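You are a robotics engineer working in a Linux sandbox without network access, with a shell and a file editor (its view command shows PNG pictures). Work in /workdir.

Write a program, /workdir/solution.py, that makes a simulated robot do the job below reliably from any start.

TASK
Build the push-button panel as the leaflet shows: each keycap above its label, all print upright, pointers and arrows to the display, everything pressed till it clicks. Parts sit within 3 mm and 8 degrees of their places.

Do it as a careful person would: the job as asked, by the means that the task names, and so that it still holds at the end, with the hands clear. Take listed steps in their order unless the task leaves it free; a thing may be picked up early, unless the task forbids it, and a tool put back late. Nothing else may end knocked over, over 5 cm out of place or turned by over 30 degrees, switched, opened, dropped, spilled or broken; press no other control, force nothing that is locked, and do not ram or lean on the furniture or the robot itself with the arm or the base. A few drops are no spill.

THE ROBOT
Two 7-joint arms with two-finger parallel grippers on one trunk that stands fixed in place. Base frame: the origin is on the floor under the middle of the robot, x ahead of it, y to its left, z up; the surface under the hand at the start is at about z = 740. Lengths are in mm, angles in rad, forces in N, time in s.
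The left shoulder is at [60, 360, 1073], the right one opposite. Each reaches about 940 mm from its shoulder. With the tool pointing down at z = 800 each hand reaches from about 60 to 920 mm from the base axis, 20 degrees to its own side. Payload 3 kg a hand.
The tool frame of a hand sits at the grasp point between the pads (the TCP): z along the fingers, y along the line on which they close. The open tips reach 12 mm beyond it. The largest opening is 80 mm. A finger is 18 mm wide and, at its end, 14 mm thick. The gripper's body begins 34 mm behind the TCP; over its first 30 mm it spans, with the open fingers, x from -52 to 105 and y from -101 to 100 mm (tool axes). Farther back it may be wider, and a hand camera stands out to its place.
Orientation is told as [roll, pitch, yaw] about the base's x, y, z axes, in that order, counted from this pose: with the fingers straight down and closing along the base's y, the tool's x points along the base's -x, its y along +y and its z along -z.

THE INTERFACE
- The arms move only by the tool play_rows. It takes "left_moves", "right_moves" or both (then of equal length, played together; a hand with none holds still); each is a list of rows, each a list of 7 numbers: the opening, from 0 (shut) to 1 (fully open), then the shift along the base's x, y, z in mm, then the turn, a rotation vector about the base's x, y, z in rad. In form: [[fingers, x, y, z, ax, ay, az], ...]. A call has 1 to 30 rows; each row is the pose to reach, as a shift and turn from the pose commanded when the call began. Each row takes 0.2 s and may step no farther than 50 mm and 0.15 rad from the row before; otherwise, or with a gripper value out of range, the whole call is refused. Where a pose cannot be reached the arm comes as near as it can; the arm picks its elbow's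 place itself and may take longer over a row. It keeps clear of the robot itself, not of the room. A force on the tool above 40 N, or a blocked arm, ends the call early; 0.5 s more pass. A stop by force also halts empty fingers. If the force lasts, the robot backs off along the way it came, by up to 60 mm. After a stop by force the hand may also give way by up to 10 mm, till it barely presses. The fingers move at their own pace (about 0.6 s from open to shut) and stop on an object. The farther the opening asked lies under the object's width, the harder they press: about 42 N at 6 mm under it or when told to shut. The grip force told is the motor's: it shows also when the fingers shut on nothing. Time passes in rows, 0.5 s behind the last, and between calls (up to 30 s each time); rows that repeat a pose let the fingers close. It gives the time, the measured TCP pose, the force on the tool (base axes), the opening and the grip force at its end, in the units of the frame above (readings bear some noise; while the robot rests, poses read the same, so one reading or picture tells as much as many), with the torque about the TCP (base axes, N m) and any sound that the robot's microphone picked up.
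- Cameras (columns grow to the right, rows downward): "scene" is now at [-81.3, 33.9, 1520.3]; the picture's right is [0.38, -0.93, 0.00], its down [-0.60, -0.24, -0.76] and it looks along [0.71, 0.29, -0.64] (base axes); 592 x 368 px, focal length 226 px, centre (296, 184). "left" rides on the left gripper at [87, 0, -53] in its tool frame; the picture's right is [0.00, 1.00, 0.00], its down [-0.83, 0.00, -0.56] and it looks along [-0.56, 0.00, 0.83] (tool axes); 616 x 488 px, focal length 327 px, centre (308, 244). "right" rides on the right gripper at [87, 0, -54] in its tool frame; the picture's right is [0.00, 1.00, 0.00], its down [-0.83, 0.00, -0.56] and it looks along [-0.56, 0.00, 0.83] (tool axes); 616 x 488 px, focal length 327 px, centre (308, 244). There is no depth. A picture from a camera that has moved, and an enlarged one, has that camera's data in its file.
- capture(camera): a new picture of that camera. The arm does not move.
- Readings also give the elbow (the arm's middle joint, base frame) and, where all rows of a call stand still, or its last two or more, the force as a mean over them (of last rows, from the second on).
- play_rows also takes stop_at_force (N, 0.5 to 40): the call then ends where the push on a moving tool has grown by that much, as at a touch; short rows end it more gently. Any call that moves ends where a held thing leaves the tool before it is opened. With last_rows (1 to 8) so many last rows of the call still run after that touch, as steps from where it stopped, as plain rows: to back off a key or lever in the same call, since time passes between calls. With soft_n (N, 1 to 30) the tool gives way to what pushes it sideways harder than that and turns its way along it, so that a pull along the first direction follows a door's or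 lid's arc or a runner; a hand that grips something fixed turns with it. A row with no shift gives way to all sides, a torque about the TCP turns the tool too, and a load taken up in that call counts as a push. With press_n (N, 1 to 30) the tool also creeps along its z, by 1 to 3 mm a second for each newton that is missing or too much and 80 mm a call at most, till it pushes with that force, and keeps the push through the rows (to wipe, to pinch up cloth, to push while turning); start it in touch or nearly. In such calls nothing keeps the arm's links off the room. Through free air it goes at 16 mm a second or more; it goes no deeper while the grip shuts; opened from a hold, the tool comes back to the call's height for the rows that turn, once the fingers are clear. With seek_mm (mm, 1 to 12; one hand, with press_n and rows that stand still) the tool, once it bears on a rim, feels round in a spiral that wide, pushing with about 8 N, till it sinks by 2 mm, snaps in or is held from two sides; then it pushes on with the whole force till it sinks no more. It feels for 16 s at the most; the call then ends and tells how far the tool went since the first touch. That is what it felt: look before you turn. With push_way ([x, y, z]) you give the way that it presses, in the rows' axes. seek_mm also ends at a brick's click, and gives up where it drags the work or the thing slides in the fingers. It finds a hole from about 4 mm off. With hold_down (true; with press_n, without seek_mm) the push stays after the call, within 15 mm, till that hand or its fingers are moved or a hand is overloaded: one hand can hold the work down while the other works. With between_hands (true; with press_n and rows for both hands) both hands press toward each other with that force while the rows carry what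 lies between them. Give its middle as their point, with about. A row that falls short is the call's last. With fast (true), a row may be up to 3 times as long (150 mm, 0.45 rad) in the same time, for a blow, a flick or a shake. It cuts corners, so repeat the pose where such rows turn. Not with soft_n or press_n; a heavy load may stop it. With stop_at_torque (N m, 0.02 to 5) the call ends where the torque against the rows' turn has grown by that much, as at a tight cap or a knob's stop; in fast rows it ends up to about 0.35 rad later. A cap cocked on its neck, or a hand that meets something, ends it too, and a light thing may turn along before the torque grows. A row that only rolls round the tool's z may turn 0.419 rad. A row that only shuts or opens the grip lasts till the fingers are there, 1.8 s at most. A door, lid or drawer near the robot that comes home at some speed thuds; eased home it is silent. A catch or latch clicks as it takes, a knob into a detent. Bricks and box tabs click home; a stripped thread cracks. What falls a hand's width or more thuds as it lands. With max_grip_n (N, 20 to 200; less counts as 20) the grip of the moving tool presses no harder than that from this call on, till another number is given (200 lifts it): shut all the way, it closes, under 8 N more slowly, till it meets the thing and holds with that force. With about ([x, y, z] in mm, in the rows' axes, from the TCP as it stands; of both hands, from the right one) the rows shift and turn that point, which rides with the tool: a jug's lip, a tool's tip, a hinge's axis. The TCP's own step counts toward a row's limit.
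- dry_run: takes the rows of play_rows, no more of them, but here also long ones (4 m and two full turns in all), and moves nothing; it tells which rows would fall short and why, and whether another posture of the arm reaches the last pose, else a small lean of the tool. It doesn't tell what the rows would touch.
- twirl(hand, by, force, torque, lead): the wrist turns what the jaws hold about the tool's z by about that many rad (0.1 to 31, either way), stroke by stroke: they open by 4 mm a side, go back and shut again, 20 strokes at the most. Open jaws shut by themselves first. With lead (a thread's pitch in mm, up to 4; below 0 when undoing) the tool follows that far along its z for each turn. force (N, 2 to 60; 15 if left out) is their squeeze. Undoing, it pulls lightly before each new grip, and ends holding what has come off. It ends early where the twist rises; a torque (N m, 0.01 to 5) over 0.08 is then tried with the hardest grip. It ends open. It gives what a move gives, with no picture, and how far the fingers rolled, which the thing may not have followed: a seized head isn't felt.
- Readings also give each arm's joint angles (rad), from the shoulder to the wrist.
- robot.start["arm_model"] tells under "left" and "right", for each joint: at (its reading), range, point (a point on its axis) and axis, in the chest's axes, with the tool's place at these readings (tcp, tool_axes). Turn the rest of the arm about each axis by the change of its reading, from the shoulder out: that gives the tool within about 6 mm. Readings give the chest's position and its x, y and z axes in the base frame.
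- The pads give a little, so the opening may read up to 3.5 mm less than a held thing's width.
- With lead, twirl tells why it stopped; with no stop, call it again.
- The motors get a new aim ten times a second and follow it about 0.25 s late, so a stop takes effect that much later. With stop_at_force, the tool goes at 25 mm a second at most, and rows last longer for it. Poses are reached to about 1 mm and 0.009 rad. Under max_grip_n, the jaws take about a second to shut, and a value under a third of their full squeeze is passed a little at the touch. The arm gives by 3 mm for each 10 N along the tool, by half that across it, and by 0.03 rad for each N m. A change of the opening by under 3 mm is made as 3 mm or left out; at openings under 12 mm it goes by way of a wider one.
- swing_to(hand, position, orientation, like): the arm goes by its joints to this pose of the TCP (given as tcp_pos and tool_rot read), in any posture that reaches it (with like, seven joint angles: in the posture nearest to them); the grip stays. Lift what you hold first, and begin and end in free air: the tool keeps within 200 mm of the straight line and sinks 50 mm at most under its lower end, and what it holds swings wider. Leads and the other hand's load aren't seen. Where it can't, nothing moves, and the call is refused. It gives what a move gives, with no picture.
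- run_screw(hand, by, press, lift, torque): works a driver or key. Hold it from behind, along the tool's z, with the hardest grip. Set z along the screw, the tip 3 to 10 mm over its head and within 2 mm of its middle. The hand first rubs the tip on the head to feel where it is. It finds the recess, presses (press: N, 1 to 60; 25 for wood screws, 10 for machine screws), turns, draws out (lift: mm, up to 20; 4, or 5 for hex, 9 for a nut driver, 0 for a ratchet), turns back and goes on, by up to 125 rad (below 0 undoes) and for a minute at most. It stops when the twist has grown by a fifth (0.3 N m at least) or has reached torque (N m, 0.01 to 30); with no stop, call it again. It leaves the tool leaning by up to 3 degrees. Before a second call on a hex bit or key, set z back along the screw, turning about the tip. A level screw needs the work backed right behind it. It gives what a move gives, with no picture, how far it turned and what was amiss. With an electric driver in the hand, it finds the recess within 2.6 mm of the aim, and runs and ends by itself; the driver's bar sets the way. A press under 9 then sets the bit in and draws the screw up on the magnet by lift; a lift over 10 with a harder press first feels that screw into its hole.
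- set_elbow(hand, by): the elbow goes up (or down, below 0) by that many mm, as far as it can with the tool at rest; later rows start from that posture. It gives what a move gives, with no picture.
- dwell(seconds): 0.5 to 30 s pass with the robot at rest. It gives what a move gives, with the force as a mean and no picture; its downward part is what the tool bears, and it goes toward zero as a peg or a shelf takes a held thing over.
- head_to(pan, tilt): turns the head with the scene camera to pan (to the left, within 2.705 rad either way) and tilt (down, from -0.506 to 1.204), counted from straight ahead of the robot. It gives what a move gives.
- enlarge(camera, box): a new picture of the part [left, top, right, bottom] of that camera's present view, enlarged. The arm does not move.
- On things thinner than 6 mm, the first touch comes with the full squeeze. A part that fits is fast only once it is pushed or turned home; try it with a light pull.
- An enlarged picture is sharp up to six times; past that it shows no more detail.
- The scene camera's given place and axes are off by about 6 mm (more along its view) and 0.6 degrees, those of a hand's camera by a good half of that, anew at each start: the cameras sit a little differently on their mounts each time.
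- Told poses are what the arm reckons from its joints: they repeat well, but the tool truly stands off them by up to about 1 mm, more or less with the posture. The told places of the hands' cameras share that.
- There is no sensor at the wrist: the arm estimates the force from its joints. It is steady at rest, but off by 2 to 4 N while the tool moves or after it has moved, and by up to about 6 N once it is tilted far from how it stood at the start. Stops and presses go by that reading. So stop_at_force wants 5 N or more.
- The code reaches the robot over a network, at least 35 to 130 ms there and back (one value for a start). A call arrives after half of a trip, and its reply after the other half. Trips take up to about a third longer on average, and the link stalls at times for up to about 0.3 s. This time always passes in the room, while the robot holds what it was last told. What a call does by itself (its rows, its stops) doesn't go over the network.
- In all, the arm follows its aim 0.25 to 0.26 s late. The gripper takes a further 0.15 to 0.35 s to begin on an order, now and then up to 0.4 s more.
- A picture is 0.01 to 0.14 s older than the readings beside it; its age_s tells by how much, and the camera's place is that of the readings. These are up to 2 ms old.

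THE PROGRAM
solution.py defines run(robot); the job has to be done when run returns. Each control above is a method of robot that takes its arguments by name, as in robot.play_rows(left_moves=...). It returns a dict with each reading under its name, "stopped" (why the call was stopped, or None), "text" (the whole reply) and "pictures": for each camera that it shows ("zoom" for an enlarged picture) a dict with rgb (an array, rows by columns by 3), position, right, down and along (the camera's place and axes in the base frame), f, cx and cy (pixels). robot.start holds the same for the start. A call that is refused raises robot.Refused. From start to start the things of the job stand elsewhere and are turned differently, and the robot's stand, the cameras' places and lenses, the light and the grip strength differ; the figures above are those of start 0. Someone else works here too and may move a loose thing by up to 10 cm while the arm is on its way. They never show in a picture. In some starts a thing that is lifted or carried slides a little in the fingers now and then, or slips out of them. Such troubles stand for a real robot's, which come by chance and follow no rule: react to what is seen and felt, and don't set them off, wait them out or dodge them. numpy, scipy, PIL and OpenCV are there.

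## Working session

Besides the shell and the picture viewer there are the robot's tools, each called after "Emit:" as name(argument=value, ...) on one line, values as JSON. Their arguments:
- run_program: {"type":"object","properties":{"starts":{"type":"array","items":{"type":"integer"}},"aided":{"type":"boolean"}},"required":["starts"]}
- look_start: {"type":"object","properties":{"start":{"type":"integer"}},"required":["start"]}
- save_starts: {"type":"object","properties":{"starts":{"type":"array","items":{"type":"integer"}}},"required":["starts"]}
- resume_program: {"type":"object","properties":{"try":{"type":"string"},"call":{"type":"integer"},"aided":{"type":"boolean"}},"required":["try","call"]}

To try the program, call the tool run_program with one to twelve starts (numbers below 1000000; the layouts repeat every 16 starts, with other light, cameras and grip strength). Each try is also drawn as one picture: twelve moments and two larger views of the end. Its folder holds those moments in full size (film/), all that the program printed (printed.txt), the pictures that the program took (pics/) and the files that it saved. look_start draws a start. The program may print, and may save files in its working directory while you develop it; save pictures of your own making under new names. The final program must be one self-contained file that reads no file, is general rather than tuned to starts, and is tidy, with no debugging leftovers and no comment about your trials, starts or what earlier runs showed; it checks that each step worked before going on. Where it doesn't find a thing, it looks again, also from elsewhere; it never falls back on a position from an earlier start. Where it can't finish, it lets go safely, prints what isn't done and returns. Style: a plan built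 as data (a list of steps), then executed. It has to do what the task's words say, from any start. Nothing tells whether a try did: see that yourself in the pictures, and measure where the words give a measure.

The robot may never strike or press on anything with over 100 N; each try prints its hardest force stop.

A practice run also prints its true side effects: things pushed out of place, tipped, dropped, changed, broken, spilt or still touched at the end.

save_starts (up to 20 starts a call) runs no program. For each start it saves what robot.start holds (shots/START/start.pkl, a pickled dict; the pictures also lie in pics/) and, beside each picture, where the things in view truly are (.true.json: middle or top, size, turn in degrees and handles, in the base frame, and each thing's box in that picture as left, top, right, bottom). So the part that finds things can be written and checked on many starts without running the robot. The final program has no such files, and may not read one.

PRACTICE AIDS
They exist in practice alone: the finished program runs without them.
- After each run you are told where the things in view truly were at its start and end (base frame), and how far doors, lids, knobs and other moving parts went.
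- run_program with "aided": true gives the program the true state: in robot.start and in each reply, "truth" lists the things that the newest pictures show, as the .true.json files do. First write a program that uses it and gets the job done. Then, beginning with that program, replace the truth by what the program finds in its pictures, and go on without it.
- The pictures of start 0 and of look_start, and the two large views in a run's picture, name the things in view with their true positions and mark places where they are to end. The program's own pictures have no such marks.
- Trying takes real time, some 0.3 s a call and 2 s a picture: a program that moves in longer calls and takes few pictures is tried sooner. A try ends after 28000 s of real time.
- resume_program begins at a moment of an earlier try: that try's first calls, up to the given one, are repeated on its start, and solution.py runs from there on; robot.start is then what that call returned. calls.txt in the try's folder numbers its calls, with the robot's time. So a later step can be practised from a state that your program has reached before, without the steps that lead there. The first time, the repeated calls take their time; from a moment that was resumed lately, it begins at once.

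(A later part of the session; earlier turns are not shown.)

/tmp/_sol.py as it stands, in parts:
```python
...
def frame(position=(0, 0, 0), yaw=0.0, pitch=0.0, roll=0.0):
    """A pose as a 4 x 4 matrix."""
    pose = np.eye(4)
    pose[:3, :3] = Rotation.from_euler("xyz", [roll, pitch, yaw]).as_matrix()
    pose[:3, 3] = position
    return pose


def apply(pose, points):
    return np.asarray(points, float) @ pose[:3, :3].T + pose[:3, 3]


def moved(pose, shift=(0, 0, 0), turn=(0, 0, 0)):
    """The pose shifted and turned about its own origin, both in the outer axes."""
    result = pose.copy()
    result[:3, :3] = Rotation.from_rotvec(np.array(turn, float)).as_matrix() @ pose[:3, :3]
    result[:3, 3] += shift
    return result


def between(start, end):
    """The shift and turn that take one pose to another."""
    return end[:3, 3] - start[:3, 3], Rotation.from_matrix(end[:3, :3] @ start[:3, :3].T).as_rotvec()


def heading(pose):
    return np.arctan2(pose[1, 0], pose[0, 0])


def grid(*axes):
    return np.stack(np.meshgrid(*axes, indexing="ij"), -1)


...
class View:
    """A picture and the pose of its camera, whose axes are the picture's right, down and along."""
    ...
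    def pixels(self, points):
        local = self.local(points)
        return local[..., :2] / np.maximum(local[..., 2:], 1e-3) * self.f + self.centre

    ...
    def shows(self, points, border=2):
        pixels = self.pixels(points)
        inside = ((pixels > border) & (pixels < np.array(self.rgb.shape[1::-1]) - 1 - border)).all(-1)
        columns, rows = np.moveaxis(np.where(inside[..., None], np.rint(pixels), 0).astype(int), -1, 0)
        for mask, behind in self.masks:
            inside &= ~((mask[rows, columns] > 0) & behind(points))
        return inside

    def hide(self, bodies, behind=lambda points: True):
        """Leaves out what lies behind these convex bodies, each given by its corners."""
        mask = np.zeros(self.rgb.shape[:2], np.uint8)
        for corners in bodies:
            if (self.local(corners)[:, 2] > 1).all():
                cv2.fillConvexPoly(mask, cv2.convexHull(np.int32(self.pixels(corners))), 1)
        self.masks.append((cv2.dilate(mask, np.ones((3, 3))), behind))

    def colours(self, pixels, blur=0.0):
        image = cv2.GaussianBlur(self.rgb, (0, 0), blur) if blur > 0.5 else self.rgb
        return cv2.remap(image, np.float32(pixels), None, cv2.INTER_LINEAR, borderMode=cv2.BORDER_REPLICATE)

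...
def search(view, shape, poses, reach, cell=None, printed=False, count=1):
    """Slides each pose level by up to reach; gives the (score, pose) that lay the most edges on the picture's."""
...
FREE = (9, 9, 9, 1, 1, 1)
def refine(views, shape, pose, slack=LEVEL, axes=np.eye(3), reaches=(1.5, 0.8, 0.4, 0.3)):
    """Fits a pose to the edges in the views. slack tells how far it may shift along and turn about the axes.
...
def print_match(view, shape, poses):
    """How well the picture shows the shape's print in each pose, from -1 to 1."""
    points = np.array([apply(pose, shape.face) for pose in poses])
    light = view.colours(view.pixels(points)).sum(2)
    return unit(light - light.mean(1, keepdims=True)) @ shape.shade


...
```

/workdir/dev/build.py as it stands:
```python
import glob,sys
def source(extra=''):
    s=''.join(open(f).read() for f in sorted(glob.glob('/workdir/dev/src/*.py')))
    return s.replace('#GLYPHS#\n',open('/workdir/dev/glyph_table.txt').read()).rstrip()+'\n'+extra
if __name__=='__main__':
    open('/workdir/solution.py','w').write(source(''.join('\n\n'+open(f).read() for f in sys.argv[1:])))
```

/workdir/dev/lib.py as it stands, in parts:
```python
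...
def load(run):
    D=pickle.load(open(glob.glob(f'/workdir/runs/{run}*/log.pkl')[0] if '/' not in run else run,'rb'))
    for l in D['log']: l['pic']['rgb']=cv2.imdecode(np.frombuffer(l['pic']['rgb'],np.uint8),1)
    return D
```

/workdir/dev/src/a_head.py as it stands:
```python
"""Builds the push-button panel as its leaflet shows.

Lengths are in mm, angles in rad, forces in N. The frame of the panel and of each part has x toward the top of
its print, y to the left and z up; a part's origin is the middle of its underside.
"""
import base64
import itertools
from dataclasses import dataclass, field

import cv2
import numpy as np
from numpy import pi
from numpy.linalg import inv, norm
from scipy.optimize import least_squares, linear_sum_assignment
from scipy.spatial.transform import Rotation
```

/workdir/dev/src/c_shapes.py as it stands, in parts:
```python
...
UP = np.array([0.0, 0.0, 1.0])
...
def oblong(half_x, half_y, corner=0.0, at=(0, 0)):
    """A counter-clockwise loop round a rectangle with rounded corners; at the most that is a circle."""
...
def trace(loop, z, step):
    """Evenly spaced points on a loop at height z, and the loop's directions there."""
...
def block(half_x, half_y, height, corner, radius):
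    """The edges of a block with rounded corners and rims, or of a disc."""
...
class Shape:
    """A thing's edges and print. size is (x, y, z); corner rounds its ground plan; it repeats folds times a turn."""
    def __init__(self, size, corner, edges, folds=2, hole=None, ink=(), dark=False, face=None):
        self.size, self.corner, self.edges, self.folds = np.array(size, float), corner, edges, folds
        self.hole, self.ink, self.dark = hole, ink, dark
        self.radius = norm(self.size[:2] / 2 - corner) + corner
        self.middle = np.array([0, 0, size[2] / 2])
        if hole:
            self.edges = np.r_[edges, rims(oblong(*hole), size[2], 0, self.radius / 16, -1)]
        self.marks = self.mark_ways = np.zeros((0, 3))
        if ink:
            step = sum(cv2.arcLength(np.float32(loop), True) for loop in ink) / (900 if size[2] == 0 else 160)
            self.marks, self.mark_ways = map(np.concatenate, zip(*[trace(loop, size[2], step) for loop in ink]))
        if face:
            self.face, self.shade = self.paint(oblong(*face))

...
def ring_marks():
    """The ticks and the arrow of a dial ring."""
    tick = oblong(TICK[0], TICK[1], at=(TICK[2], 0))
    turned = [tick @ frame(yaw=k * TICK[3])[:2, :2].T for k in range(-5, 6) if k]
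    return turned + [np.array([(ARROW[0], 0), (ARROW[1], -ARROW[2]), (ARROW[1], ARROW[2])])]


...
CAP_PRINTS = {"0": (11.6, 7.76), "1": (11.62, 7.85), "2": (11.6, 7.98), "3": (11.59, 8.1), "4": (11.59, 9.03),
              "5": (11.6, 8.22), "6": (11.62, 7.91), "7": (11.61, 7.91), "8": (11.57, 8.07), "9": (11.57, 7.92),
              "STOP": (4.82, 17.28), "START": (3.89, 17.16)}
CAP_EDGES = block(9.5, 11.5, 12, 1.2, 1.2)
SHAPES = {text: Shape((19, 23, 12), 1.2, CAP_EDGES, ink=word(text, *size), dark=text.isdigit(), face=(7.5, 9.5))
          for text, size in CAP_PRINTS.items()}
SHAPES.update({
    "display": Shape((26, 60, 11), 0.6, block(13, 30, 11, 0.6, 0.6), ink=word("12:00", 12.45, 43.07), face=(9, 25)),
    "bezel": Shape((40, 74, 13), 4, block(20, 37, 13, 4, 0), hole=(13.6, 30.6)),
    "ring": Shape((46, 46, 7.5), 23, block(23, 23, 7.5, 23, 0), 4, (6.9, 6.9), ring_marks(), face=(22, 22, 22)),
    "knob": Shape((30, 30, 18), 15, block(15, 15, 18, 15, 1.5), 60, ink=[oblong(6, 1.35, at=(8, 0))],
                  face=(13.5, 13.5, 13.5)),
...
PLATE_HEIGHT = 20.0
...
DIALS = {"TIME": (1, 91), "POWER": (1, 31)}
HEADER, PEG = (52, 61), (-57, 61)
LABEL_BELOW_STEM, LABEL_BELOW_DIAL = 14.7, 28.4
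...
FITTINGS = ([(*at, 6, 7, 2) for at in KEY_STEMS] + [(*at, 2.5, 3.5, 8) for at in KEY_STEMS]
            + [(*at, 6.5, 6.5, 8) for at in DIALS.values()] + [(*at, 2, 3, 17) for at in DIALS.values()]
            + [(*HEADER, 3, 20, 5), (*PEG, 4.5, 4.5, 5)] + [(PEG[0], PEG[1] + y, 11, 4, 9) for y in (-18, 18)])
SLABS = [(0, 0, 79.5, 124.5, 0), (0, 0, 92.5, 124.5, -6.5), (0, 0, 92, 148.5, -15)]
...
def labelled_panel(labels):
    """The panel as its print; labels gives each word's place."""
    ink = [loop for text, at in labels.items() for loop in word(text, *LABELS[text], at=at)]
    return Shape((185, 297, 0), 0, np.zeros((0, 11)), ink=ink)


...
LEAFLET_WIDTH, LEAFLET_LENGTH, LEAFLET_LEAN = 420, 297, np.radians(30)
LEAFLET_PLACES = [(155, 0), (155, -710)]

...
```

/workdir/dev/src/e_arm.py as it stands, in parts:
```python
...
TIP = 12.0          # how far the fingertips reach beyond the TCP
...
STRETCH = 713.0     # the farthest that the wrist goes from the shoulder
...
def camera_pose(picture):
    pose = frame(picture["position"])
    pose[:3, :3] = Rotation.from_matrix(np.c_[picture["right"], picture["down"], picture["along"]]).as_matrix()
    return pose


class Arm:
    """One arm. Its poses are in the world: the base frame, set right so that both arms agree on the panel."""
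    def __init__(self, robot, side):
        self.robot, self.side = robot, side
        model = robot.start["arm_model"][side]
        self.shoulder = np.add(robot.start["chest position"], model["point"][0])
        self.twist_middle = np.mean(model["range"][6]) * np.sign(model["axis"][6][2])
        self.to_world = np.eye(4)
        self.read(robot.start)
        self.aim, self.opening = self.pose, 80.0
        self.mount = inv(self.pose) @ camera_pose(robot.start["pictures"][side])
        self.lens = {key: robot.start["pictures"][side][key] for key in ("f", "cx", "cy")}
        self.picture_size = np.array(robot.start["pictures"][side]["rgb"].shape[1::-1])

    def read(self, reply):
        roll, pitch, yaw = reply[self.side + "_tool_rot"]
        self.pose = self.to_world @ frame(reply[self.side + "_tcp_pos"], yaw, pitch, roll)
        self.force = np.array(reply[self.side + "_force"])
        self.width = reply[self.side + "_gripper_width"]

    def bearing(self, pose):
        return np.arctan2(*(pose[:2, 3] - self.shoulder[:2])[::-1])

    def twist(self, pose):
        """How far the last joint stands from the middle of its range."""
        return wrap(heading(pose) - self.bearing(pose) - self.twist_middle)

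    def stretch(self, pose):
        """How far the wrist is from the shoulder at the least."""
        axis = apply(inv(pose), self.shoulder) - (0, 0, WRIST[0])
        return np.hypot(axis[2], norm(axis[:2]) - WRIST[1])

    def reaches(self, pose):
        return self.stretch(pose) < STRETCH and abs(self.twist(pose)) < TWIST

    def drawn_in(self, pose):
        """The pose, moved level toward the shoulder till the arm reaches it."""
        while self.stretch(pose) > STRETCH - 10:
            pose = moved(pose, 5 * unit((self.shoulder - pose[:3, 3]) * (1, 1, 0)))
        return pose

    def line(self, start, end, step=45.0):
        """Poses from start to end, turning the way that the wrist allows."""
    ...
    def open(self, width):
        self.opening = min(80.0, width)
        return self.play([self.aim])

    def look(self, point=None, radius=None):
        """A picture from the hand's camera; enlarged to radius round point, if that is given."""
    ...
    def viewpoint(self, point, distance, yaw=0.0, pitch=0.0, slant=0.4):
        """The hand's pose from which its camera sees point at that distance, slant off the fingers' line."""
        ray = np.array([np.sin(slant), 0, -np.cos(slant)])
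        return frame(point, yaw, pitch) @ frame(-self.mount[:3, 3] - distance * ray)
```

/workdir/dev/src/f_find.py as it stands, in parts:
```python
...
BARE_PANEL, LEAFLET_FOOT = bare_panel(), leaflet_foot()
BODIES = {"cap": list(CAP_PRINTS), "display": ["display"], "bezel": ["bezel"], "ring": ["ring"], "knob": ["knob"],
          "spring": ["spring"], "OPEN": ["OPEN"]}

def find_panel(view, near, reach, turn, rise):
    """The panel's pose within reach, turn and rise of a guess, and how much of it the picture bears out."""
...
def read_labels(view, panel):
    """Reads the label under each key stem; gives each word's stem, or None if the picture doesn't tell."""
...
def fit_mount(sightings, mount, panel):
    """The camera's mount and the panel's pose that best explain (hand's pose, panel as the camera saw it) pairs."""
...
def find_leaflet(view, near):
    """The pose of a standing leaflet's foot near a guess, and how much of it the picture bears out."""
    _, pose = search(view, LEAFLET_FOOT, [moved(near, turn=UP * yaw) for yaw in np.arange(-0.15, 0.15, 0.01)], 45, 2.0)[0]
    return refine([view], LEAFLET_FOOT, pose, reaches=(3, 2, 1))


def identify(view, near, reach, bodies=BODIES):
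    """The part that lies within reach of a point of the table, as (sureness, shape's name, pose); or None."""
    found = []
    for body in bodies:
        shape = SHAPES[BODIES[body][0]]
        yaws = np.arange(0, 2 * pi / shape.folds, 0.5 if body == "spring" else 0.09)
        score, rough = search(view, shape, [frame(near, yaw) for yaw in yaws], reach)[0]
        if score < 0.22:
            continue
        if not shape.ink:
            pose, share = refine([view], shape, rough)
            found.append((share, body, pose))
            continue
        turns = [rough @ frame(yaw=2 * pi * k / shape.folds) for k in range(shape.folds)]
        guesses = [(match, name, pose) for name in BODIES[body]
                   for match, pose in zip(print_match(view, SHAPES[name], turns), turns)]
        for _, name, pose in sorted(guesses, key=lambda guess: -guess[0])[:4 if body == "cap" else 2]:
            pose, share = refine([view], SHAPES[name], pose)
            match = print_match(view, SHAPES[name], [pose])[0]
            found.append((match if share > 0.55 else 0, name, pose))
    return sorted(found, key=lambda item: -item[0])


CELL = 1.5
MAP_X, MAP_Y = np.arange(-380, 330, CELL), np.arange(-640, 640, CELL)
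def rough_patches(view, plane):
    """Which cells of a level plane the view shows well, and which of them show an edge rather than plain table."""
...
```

View /workdir/pics/a.png

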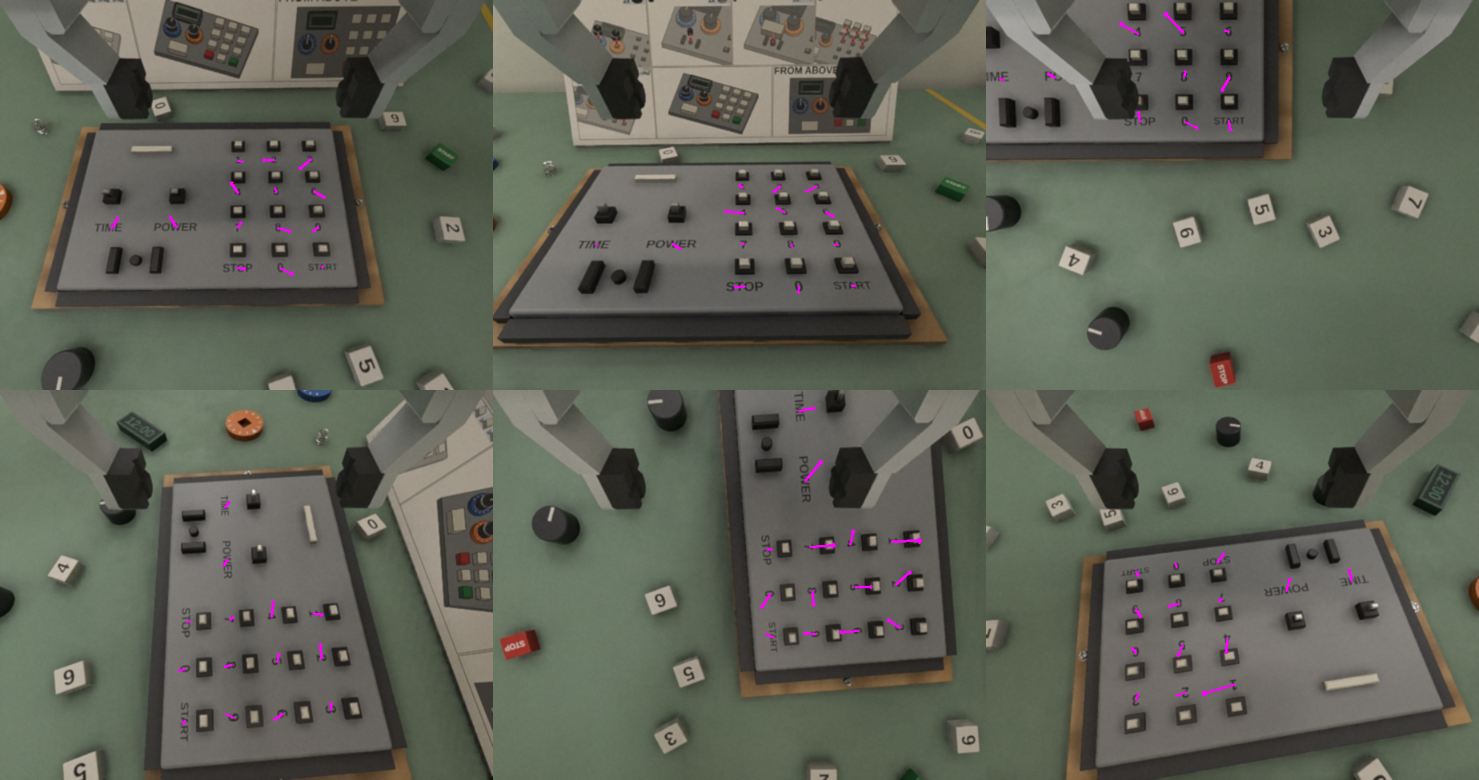

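```bash
cd /workdir; python - <<'EOF'
s=open('dev/src/c_shapes.py').read()
s=s.replace('''    "ring": Shape((46, 46, 7.5), 23, block(23, 23, 7.5, 23, 0), 4, (6.9, 6.9), ring_marks(), face=(22, 22, 22)),
''','''    "blue ring": RING,
    "orange ring": RING,
''').replace('SHAPES.update({','RING = Shape((46, 46, 7.5), 23, block(23, 23, 7.5, 23, 0), 4, (6.9, 6.9), ring_marks(), face=(22, 22, 22))\nSHAPES.update({')
s=s.replace('CAP_EDGES = block(9.5, 11.5, 12, 1.2, 1.2)','CAP_EDGES = block(9.5, 11.5, 12.3, 1.3, 1.4)').replace('Shape((19, 23, 12), 1.2','Shape((19, 23, 12.3), 1.3')
s=s.replace('Shape((30, 30, 18), 15, block(15, 15, 18, 15, 1.5), 60, ink=[oblong(6, 1.35, at=(8, 0))]','Shape((30, 30, 18.5), 15, block(15, 15, 18.5, 15, 1.7), 60, ink=[oblong(5.8, 1.35, at=(7.75, 0))]')
s=s.replace('LEAFLET_PLACES = [(155, 0), (155, -710)]','LEAFLET_PLACES = [(155, 0), (155, -730)]')
s=s.replace("        self.middle = np.array([0, 0, size[2] / 2])\n","        self.middle = np.array([0, 0, size[2] / 2])\n        self.round = 2 * corner == size[0]\n")
open('dev/src/c_shapes.py','w').write(s)
s=open('dev/src/f_find.py').read()
s=s.replace('''BODIES = {"cap": list(CAP_PRINTS), "display": ["display"], "bezel": ["bezel"], "ring": ["ring"], "knob": ["knob"],
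          "spring": ["spring"], "OPEN": ["OPEN"]}''','''FAMILIES = [list(CAP_PRINTS), ["blue ring", "orange ring"], ["display"], ["bezel"], ["knob"], ["spring"], ["OPEN"]]


@dataclass(eq=False)
class Part:
    name: str
    pose: np.ndarray
    seated: bool = False
    misses: int = 0

    @property
    def shape(self):
        return SHAPES[self.name]

    @property
    def middle(self):
        return apply(self.pose, self.shape.middle)

    def corners(self, margin=0.0):
        """Points whose hull holds the part."""
        half, height = self.shape.size[:2] / 2 + margin, self.shape.size[2]
        loop = oblong(*half, self.shape.corner + margin)
        return apply(self.pose, np.concatenate([np.c_[loop, np.full(len(loop), z)] for z in (0, height + margin)]))''')
a=s.index('def identify'); b=s.index('CELL = 1.5')
s=s[:a]+'''def sureness(view, shape, pose, share):
    """Above 0 where the picture bears out both the edges and the print of a fitted shape."""
    if not shape.ink:
        return share - 0.6
    return min(print_match(view, shape, [pose])[0] - 0.8, share - 0.5)


def identify(view, near, reach, families=FAMILIES):
    """The part that stands within reach of a point, or None."""
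    found = []
    for names in families:
        shape = SHAPES[names[0]]
        yaws = np.arange(0, 2 * pi / shape.folds, 0.5 if shape.folds == 1 else 0.09)
        score, rough = search(view, shape, [frame(near, yaw) for yaw in yaws], reach)[0]
        if score < 0.2:
            continue
        guesses = [(0, names[0], rough)]
        if shape is RING:
            red, _, blue = np.median(view.colours(view.pixels(apply(rough, shape.face))[None])[0], axis=0)
            names = ["blue ring" if blue > red else "orange ring"]
        if shape.ink:
            turns = [rough @ frame(yaw=2 * pi * k / shape.folds) for k in range(shape.folds)]
            guesses = [(match, name, pose) for name in names
                       for match, pose in zip(print_match(view, SHAPES[name], turns), turns)]
        for _, name, pose in sorted(guesses, key=lambda guess: -guess[0])[:5 if len(names) > 1 else 2]:
            pose, share = refine([view], SHAPES[name], pose)
            sure = sureness(view, SHAPES[name], pose, share)
            found.append((sure + (sure > 0 and bool(shape.ink)), name, pose))
    sure, name, pose = max(found, key=lambda item: item[0], default=(0, None, None))
    return Part(name, pose) if sure > 0 else None


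'''+s[b:]
open('dev/src/f_find.py','w').write(s)
EOF
cat > dev/src/g_bench.py <<'EOF'
# ---------------------------------------------------------------- the bench and the ways to move on it

CLUTTER_HEIGHT = 25.0   # taken for whatever lies on the table and is not a part


def filled(low, high, step):
    """Points that fill a box."""
    return grid(*(np.linspace(a, b, 2 + int((b - a) / step)) for a, b in zip(low, high))).reshape(-1, 3)


def finger_points(opening):
    """Points on the undersides of both fingers."""
    finger = np.r_[filled((-9, 0, -TIP), (9, 14, -TIP), 4), filled((-9.5, 0, 0), (9.5, 14, 9), 10),
                   filled((-11, 21, 18), (11, 21, 18), 5), filled((-12, 28, 27), (12, 28, 27), 5)]
    finger = np.unique(finger, axis=0) + (0, opening / 2, 0)
    return np.r_[finger, finger * (1, -1, 1)]


def body_points(arm):
    """Points on the gripper's body, its camera and the wrist."""
    shell = [trace(oblong(*half), z, 10)[0] for half, z in
             [((14, 92), 34), ((20, 103), 46), ((32, 103), 100), ((48, 95, 48), 120), ((50, 50, 50), 200)]]
    sensor = filled((29, -18, 43), (53, 18, 88), 12)
    camera = apply(arm.mount, filled((-16, -16, -32), (16, 16, 3), 16))
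    return np.concatenate([*shell, sensor, camera])


class Bench:
    """What is known of the work place: the panel, the leaflets, the parts and what else lies on the table."""

    def __init__(self, panel):
        self.panel, self.parts, self.leaflets = panel, [], {}
        self.plane = apply(panel, grid(MAP_X, MAP_Y, [5 - PLATE_HEIGHT])[:, :, 0])
        self.clutter = np.zeros(self.plane.shape[:2], np.uint8)
        self.clutter_gap = np.full(self.clutter.shape, 1e3)
        self.table = panel[2, 3] - PLATE_HEIGHT

    def fixed_bodies(self):
        """The panel and the leaflets, as the corners of convex bodies."""
        slabs = [apply(self.panel, grid((-a - 3, a + 3), (-b - 3, b + 3), (-PLATE_HEIGHT, top + 1)).reshape(-1, 3))
                 for _, _, a, b, top in SLABS + [(0, 0, 62, 104, 8)]]
        depth, height = LEAFLET_LENGTH * np.sin(LEAFLET_LEAN), LEAFLET_LENGTH * np.cos(LEAFLET_LEAN)
        wedge = [(x, sign * (LEAFLET_WIDTH / 2 + 8), z) for x, z in [(-4, 0), (depth - 4, height), (depth + 40, 0)]
                 for sign in (1, -1)]
        return slabs + [apply(leaflet, wedge) for leaflet in self.leaflets.values()]

    def note_clutter(self, seen, rough):
        self.clutter[seen] = rough[seen]
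        self.clutter_gap = cv2.distanceTransform(1 - self.clutter, cv2.DIST_L2, 3) * CELL

    def boxes(self, without):
        """What stands on the table, as rows of x, y, yaw, half x, half y, corner radius and top."""
        rows = [(*apply(self.panel, (x, y, 0))[:2], heading(self.panel), a, b, 0, self.panel[2, 3] + top)
                for x, y, a, b, top in SLABS + FITTINGS]
        for part in self.parts:
            if part is not without:
                rows.append((*part.middle[:2], heading(part.pose), *part.shape.size[:2] / 2, part.shape.corner,
                             part.corners()[:, 2].max()))
        return np.array(rows)

    def clearance(self, points, boxes):
        """The least room that the points have sideways; a millimetre or two over a thing counts as room too."""
        def room(side, over):
            return np.maximum(side, 5 * over - 2).min(initial=99)

        gaps = [room(-99, points[:, 2] - self.table)]
        for leaflet in self.leaflets.values():
            x, y, z = apply(inv(leaflet), points).T
            front = z * np.sin(LEAFLET_LEAN) - x * np.cos(LEAFLET_LEAN)
            gaps.append(np.maximum(front - 3, np.abs(y) - LEAFLET_WIDTH / 2 - 9).min())
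        low = points[points[:, 2] < boxes[:, 6].max() + 5]
        if len(low):
            cells = np.rint((apply(inv(self.panel), low)[:, :2] - (MAP_X[0], MAP_Y[0])) / CELL).astype(int)
            cells = np.clip(cells, 0, np.array(self.clutter.shape) - 1)
            gaps.append(room(self.clutter_gap[tuple(cells.T)], low[:, 2] - self.table - CLUTTER_HEIGHT))
            span = norm(boxes[:, 3:5], axis=1)[:, None] + 30
            boxes = boxes[((boxes[:, :2] > low[:, :2].min(0) - span) & (boxes[:, :2] < low[:, :2].max(0) + span)).all(1)]
            local = ((low[:, None, :2] - boxes[:, :2]) @ (1, 1j)) * np.exp(-1j * boxes[:, 2])
            out = np.abs([local.real, local.imag]) - (boxes[:, 3:5] - boxes[:, 5:6]).T[:, None]
            side = np.hypot(*np.maximum(out, 0)) + np.minimum(out.max(0), 0) - boxes[:, 5]
            gaps.append(room(side, low[:, None, 2] - boxes[:, 6]))
        return min(gaps)

    def route(self, arm, goal, load=None):
        """Poses that take the hand up, over and down to the goal, clear of everything; None if there are none."""
        points = np.r_[finger_points(max(arm.width, arm.opening)), body_points(arm)]
        if load:
            points = np.r_[points, finger_points(arm.width), apply(inv(arm.pose), load.corners(1.0))]
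        boxes = self.boxes(load)
        for level, back in sorted(itertools.product((32, 45, 60, 80, 120), (0, 50, 100, 170)), key=sum):
            tops = [moved(end, UP * max(0, self.table + level - apply(end, points)[:, 2].min())) for end in (arm.aim, goal)]
            drawn = [moved(top, (-np.clip(top[0, 3] - 420, 0, back), 0, 0)) for top in tops]
            corners = [tops[0], *drawn, tops[1]]
            checks = [pose for a, b in zip(corners, corners[1:]) for pose in arm.line(a, b, 15)]
            if all(arm.stretch(pose) < STRETCH + 3 for pose in checks) and all(
                    self.clearance(apply(pose, points) - 4 * UP, boxes) > min(6, 1 + 0.1 * self.detour(pose, tops))
                    for pose in checks):
                poses = []
                for a, b in zip([arm.aim] + corners, corners + [goal]):
                    if not np.allclose(a, b):
                        poses += poses[-1:] + arm.line(a, b)
                return poses or [goal]
        return None

    @staticmethod
    def detour(pose, ends):
        """How far the hand has moved from the nearer of the ends."""
        return min(norm(shift) + 100 * norm(turn) for shift, turn in (between(end, pose) for end in ends))


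@dataclass
class Transfer:
    """One way to take a part somewhere: grip is the hand's pose in the part's frame, goal the part's new pose."""
    arm: Arm
    grip: np.ndarray
    width: float
    play: float
    cost: float
    goal: np.ndarray = None
    release: float = 0.0
    final: bool = False


def grips(part, square_only):
    """Ways to hold a standing part, as (hand's pose in its frame, width, cost)."""
    shape = part.shape
    turns = [(k * pi / 12, 0.0) for k in range(24)] if shape.round else [(k * pi / 2, 0.0) for k in range(4)]
    if not shape.round and not square_only:
        diagonal = np.arctan2(shape.size[0], shape.size[1])
        turns += [(sign * diagonal + half, 6.0) for sign in (1, -1) for half in (0, pi)]
    for yaw, cost in turns:
        width = 2 * ((shape.size[:2] / 2 - shape.corner) @ np.abs([np.sin(yaw), np.cos(yaw)]) + shape.corner)
        for pitch in (0, 0.15, -0.15, 0.3, -0.3, 0.45, -0.45, 0.6, 0.75):
            if width < 75 and not (square_only and abs(pitch) > 0.31):
                height = 1.6 + TIP * np.cos(pitch) + 9 * abs(np.sin(pitch))
                yield frame((0, 0, height), yaw, pitch), width, cost + 10 * abs(pitch) + width / 25


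def hand_fit(bench, arm, hand, width, plays, boxes):
    """The best (cost, extra opening) with which the hand can stand at a pose round a part; None if it cannot."""
    if not arm.reaches(hand) or not arm.reaches(moved(hand, 40 * UP)):
        return None
    body = bench.clearance(apply(hand, np.r_[body_points(arm), finger_points(width)]), boxes)
    options = []
    for play in plays if body > 1 else ():
        play = min(play, 80 - width)
        room = min(body, bench.clearance(apply(hand, finger_points(width + play)), boxes))
        if room > 1:
            options.append((8 / min(room, 6) + 12 / play + max(0, arm.stretch(hand) - STRETCH + 15) / 6, play))
    return min(options, default=None)


def pickups(bench, arms, part, square_only):
    """The ways to pick a part up where it lies, the best first."""
    boxes, found = bench.boxes(part), []
    for arm, (grip, width, cost) in itertools.product(arms, grips(part, square_only)):
        fit = hand_fit(bench, arm, part.pose @ grip, width, (12, 8, 5), boxes)
        if fit:
            found.append(Transfer(arm, grip, width, fit[1], cost + fit[0]))
    return sorted(found, key=lambda transfer: transfer.cost)


def best_transfer(bench, part, options, goals, plays):
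    """The cheapest of the pickups that can also leave the part at one of the goals."""
    boxes, best = bench.boxes(part), None
    for option in options:
        if best and option.cost + 2 > best.cost:
            break
        for goal in goals:
            fit = hand_fit(bench, option.arm, goal @ option.grip, option.width, plays, boxes)
            if fit:
                turn = abs(option.arm.twist(goal @ option.grip) - option.arm.twist(part.pose @ option.grip))
                cost = option.cost + fit[0] + 0.2 * turn
                if not best or cost < best.cost:
                    best = replace(option, cost=cost, goal=goal, release=fit[1])
    return best


def free_spots(bench, part):
    """Places on the table in front of the panel where the part can be laid down, the roomiest first."""
    boxes = bench.boxes(part)
    spots = [apply(bench.panel, (x, y, -PLATE_HEIGHT)) for x in range(-150, -290, -25) for y in range(-200, 260, 25)]
    ring = np.concatenate([trace(oblong(r, r, r), 2, 8)[0] for r in (10, 25, 40)])

    def merit(spot):
        return min(bench.clearance(spot + ring, boxes), 15) - 0.03 * norm(spot[:2] - (520, 0))

    return sorted(spots, key=lambda spot: -merit(spot))[:6]


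def plan_transfer(bench, arms, part, seats):
    """How to take the part to one of its seats, or else to a spot from where that can be done; or None."""
    direct = best_transfer(bench, part, pickups(bench, arms, part, True), seats, (6, 4))
    if direct and direct.cost < 17:
        return replace(direct, final=True)
    options = pickups(bench, arms, part, False)
    for spot in free_spots(bench, part) if options else ():
        goals = [frame(spot, k * pi / 4) for k in range(8)]
        while relay := best_transfer(bench, part, options, goals, (10,)):
            here, part.pose = part.pose, relay.goal
            onward = best_transfer(bench, part, pickups(bench, arms, part, True), seats, (6, 4))
            part.pose = here
            if onward:
                better = not direct or max(onward.cost, relay.cost) < direct.cost - 3
                return relay if better else replace(direct, final=True)
            goals = [goal for goal in goals if goal is not relay.goal]
    return direct and replace(direct, final=True)


EOF
sed -i 's/from dataclasses import dataclass, field/from dataclasses import dataclass, replace/' dev/src/a_head.py
cat > dev/src/h_job.py <<'EOF'
# ---------------------------------------------------------------- the job

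class Mishap(Exception):
    """Something did not go as meant; the step is tried again from what can be seen."""


@dataclass(frozen=True)
class Step:
    """Fit the named part at a place of the panel. Its underside passes the height mouth and ends at depth."""
    part: str
    place: tuple
    mouth: float
    depth: float
    clicks: bool = True
    turns: int = 1


def make_plan(stems):
    """The leaflet's steps in their order; stems tells which key stem bears which label."""
    return [
        Step("display", HEADER, 5, 0),
        Step("bezel", HEADER, 11.5, 0, turns=2),
        Step("blue ring", DIALS["TIME"], 17, 0, clicks=False),
        Step("orange ring", DIALS["POWER"], 17, 0, clicks=False),
        Step("knob", DIALS["TIME"], 17, 8.5),
        Step("knob", DIALS["POWER"], 17, 8.5),
        Step("spring", PEG, 5, 0, clicks=False, turns=24),
        Step("OPEN", PEG, 12.5, 0.4),
        *(Step(text, stems[text], 8, 3.2) for text in "1 2 3 4 5 6 7 8 9 STOP 0 START".split()),
    ]


# Views of the panel that fix a camera's mount: the hand's yaw toward the other arm, its pitch, the distance.
MOUNT_VIEWS = [(0, 0.1, 220), (1.55, 0, 150), (-1.2, 0, 150), (0, -0.3, 170), (0, 0, 150), (3, 0, 150), (3, 0.55, 160),
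               (1.55, 0.5, 160)]
LABEL_GROUPS = [(-27, 61), (24, -61), (-46, -61)]
SURVEY_SPOTS = [(-60, 90), (-60, 370), (-340, 370), (-340, 90)]


class Job:
    def __init__(self, robot):
        self.robot = robot
        self.arms = [Arm(robot, side) for side in ("left", "right")]
        self.bench = self.stems = self.labelled = None

    # ---- getting about

    def travel(self, arm, goal, load=None):
        for other in self.arms:
            if other is not arm:
                self.park(other)
        self.follow(arm, goal, load)

    def follow(self, arm, goal, load=None):
        poses = self.bench.route(arm, goal, load)
        if poses is None:
            raise Mishap("no clear way")
        reply = arm.play(poses)
        if not arm.arrived:
            raise Mishap(reply["stopped"] or "the arm fell short")

    def park(self, arm):
        home = frame((400, arm.hand * 480, self.bench.table + 240))
        if norm(arm.pose[:3, 3] - home[:3, 3]) > 20:
            self.follow(arm, home)

    # ---- getting to know the bench

    def locate_panel(self):
        """A first pose of the panel, from the pictures at the start or else from a look round with the head."""
        pictures = list(self.robot.start["pictures"].values())
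        for pan in (0.0, 0.4, -0.4, None):
            fits = [find_panel(View(picture, camera_pose(picture)), frame((680, 0, 760)), 240, 0.13, 0)
                    for picture in pictures]
            pose, share = max(fits, key=lambda fit: fit[1])
            if share > 0.55:
                return frame((*pose[:2, 3], 760), heading(pose))
            if pan is not None:
                self.robot.head_to(pan=pan, tilt=0.8)
                pictures = [self.robot.capture(camera="scene")["pictures"]["scene"]]
        raise Mishap("the panel was not found")

    def sight_labels(self, arm, guess, rough):
        """The panel's exact pose as this camera sees it now, or None."""
        panel, share = find_panel(arm.look(), guess, *((45, 0.045, 16) if rough else (16, 0, 8)))
        if share < 0.4:
            return None
        views = [arm.look(apply(panel, (*group, 0)), 42) for group in LABEL_GROUPS]
        if self.stems is None:
            keypad = arm.look(apply(panel, (-11, -61, 0)), 70)
            self.stems = read_labels(keypad, refine([keypad], BARE_PANEL, panel)[0])
            if self.stems is None:
                return None
            labels = {text: (x - LABEL_BELOW_STEM, y) for text, (x, y) in self.stems.items()}
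            labels.update({text: (x - LABEL_BELOW_DIAL, y) for text, (x, y) in DIALS.items()})
            self.labelled = labelled_panel(labels)
        panel, share = refine(views, self.labelled, panel, FREE, reaches=(1.5, 1, 0.6, 0.4, 0.3, 0.3))
        return panel if share > 0.55 else None

    def calibrate(self, arm):
        """Finds where the hand's camera truly sits; gives the panel's pose by this arm's readings."""
        told, first = arm.mount, self.bench.panel
        panel, sightings = first, []
        for yaw, pitch, distance in MOUNT_VIEWS:
            point = apply(panel, (-15, 15 * arm.hand - 10, 0))
            goal = arm.drawn_in(arm.viewpoint(point, distance, -arm.hand * yaw, pitch, 0.5))
            try:
                self.travel(arm, goal)
            except Mishap:
                continue
            seen = self.sight_labels(arm, panel, len(sightings) < 2)
            if seen is not None:
                sightings.append((arm.pose, inv(arm.pose @ arm.mount) @ seen))
                arm.mount, panel, error = fit_mount(sightings, told, first)
        if len(sightings) < 4 or error > 1.5:
            raise Mishap(f"the {arm.side} camera could not be set by the panel")
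        return panel

    def scan(self, arm):
        """Takes a picture from where the hand is and notes the parts and other things that it shows on the table."""
        bench, view = self.bench, arm.look()
        for place in LEAFLET_PLACES:
            near = bench.panel @ frame((*place, -PLATE_HEIGHT))
            ends = apply(near, grid([0, 30], [-LEAFLET_WIDTH / 2, LEAFLET_WIDTH / 2], [0]))
            if place not in bench.leaflets and view.shows(ends, 40).all(0).any() and norm(near[0, 3] - view.eye[0]) < 300:
                pose, share = find_leaflet(view, near)
                if share > 0.6:
                    bench.leaflets[place] = pose
        view.hide(bench.fixed_bodies())
        seen, rough = rough_patches(view, bench.plane)
        for outline in cv2.findContours(rough, cv2.RETR_EXTERNAL, cv2.CHAIN_APPROX_SIMPLE)[0]:
            cv2.fillPoly(rough, [outline], 1)
        tried = np.zeros_like(rough)
        tried[:, (MAP_Y < -500) | (MAP_Y > 570)] = 1
        while True:
            known = View.blank(view)
            known.hide([part.corners(3.0) for part in bench.parts])
            rough = cv2.morphologyEx(rough & known.shows(bench.plane), cv2.MORPH_OPEN, np.ones((3, 3)))
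            outlines = cv2.findContours(rough & (1 - tried), cv2.RETR_EXTERNAL, cv2.CHAIN_APPROX_NONE)[0]
            outlines = [outline for outline in outlines if cv2.contourArea(outline) * CELL ** 2 > 25]
            if not outlines:
                break
            cells = outlines[0][:, 0]
            cells = cells[norm(cells - cells[0], axis=1) * CELL < 95]
            (column, row), radius = cv2.minEnclosingCircle(cells)
            near, radius = bench.plane[int(row), int(column)], radius * CELL
            close = arm.look(near, max(radius + 14, 30))
            close.hide([part.corners(1.0) for part in bench.parts])
            part = identify(close, near - 5 * UP, max(10, radius * 0.8))
            if part and all(norm(part.middle - other.middle) > 10 for other in bench.parts):
                bench.parts.append(part)
            else:
                cv2.circle(tried, (int(column), int(row)), int(radius / CELL) + 2, 1, -1)
        bench.note_clutter(seen, rough)

    def survey(self, arm):
        for x, y in SURVEY_SPOTS:
            eye = apply(self.bench.panel, (x, y * arm.hand, 280))
            self.travel(arm, arm.drawn_in(frame(eye - arm.mount[:3, 3])))
            self.scan(arm)

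    def prepare(self):
        self.bench = Bench(self.locate_panel())
        left, right = self.arms
        self.bench = Bench(self.calibrate(left))
        self.survey(left)
        right.set_world(self.bench.panel @ inv(self.calibrate(right)))
        self.survey(right)


EOF
python - <<'EOF'
s=open('/workdir/dev/src/e_arm.py').read()
s=s.replace("        self.robot, self.side = robot, side\n","        self.robot, self.side, self.hand = robot, side, 1 if side == \"left\" else -1\n")
s=s.replace('''    def bearing(self''','''    def set_world(self, to_world):
        self.to_world, self.pose, self.aim = to_world, to_world @ self.pose, to_world @ self.aim

    def bearing(self''')
open('/workdir/dev/src/e_arm.py','w').write(s)
s=open('/workdir/dev/src/h_job.py').read()
s=s.replace('''            known = View.blank(view)
            known.hide([part.corners(3.0) for part in bench.parts])
            rough = cv2.morphologyEx(rough & known.shows(bench.plane), cv2.MORPH_OPEN, np.ones((3, 3)))
''','''            view.masks = []
            view.hide([part.corners(3.0) for part in bench.parts])
            rough = cv2.morphologyEx(rough & view.shows(bench.plane), cv2.MORPH_OPEN, np.ones((3, 3)))
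''')
open('/workdir/dev/src/h_job.py','w').write(s)
EOF
cat > dev/hook.py <<'EOF'
import pickle, sys as _sys, time as _time
LOG = []
def note(*a):
    with open('notes.txt', 'a') as f: print(*a, file=f)
np.set_printoptions(precision=2, suppress=True, linewidth=200)
def extra(r):
    return ' | '.join(l for l in r['text'].split('\n') if not l.startswith(('left_','right_','chest','head','time','left joints','right joints')))
_View = View.__init__
def _init(self, picture, pose):
    _View(self, picture, pose); self.picture = picture
View.__init__ = _init
_look = Arm.look
def _look2(arm, *a):
    v = _look(arm, *a); fr = _sys._getframe(1)
    while fr.f_code.co_name.startswith('<'): fr = fr.f_back
    LOG.append(dict(tag=fr.f_code.co_name, pic={k: x for k, x in v.picture.items() if k != 'rgb'}, n=len(LOG), side=arm.side, pose=arm.pose.copy(), mount=arm.mount.copy(), width=arm.width, args=a, to_world=arm.to_world, step=STATE.get('step')))
    return v
Arm.look = _look2
STATE = {}
def _trace(name, show, owner=None):
    f = getattr(owner, name) if owner else globals()[name]
    def g(*a, **k):
        try: r = f(*a, **k)
        except Exception as e:
            note('  !', name, repr(e)); raise
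        t = show(r, *a, **k)
        if t is not None: note(name, *t)
        return r
    setattr(owner, name, g) if owner else globals().__setitem__(name, g)
_trace('fit_mount', lambda r, s, m, p: (len(s), r[0][:3, 3], r[1][:3, 3], round(heading(r[1]) * 1000, 1), round(r[2], 2)) if len(s) > 5 else None)
_trace('sight_labels', lambda r, *a: LOG[-1].update(seen=r) or (('none',) if r is None else None), Job)
_trace('follow', lambda *a, **k: None, Job)
def save(job, **k):
    b = job.bench
    pickle.dump(dict(log=LOG, panel=b.panel, stems=job.stems, leaflets=b.leaflets, clutter=b.clutter, parts=[(p.name, p.pose) for p in b.parts], mounts={a.side: a.mount for a in job.arms}, to_world=job.arms[1].to_world, start={k: v for k, v in job.robot.start.items()}, **k), open('log.pkl', 'wb'))
EOF
cat > dev/e7.py <<'EOF'
def run(robot):
    job = Job(robot); t = _time.process_time()
    try:
        job.prepare()
        names = sorted(p.name for p in job.bench.parts); want = sorted(s.part for s in make_plan(job.stems))
        print(len(names), 'missing', [n for n in set(want) if want.count(n) > names.count(n)], 'extra', [n for n in set(names) if want.count(n) < names.count(n)], round(_time.process_time() - t))
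    finally:
        save(job)
EOF
python dev/build.py dev/hook.py dev/e7.py; ls runs/010_start1/pics | head -8
```

```text
000_left.json
000_left.png
000_right.json
000_right.png
000_scene.json
000_scene.png
005_left.json
005_left.png
```

Emit:
run_program(starts=[1])

```text
start 1: the program ran to its end; ended at 124 s after 149 calls; force stops 0; side effects: none; picture: runs/011_start1/film.png
truly, at the start (base frame, mm): time dial ring middle [816.0, 348.0, 744.0], turned 43.0 degrees; power dial ring middle [717.0, 282.0, 744.0], turned -147.0 degrees; button spring middle [809.0, 252.0, 746.0], turned 64.0 degrees; seven keycap middle [584.0, -198.0, 746.0], turned 158.0 degrees; start keycap middle [766.0, -187.0, 746.0], turned -136.0 degrees; two keycap middle [686.0, -169.0, 746.0], turned 175.0 degrees; four keycap middle [535.0, 93.0, 746.0], turned 67.0 degrees; nine keycap middle [559.0, -5.0, 746.0], turned 16.0 degrees; zero keycap middle [832.0, 119.0, 746.0], turned -158.0 degrees; stop keycap middle [433.0, -34.0, 746.0], turned -167.0 degrees; one keycap middle [469.0, -265.0, 746.0], turned 148.0 degrees; six keycap middle [813.0, -144.0, 746.0], turned 90.0 degrees; three keycap middle [559.0, -123.0, 746.0], turned -155.0 degrees; eight keycap middle [875.0, -281.0, 746.0], turned 135.0 degrees; five keycap middle [578.0, -69.0, 746.0], turned -165.0 degrees; pointer knob middle [474.0, 66.0, 749.0], turned -19.0 degrees
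truly, at the end (base frame, mm): time dial ring middle [816.0, 348.0, 744.0], turned 43.0 degrees; power dial ring middle [717.0, 282.0, 744.0], turned -147.0 degrees; button spring middle [809.0, 252.0, 746.0], turned 64.0 degrees; seven keycap middle [584.0, -198.0, 746.0], turned 158.0 degrees; start keycap middle [766.0, -187.0, 746.0], turned -136.0 degrees; two keycap middle [686.0, -169.0, 746.0], turned 175.0 degrees; four keycap middle [535.0, 93.0, 746.0], turned 67.0 degrees; nine keycap middle [559.0, -5.0, 746.0], turned 16.0 degrees; zero keycap middle [832.0, 119.0, 746.0], turned -158.0 degrees; stop keycap middle [433.0, -34.0, 746.0], turned -167.0 degrees; one keycap middle [469.0, -265.0, 746.0], turned 148.0 degrees; six keycap middle [813.0, -144.0, 746.0], turned 90.0 degrees; three keycap middle [559.0, -123.0, 746.0], turned -155.0 degrees; eight keycap middle [875.0, -281.0, 746.0], turned 135.0 degrees; five keycap middle [578.0, -69.0, 746.0], turned -165.0 degrees; pointer knob middle [474.0, 66.0, 749.0], turned -19.0 degrees
20 missing ['9'] extra ['6'] 38
```

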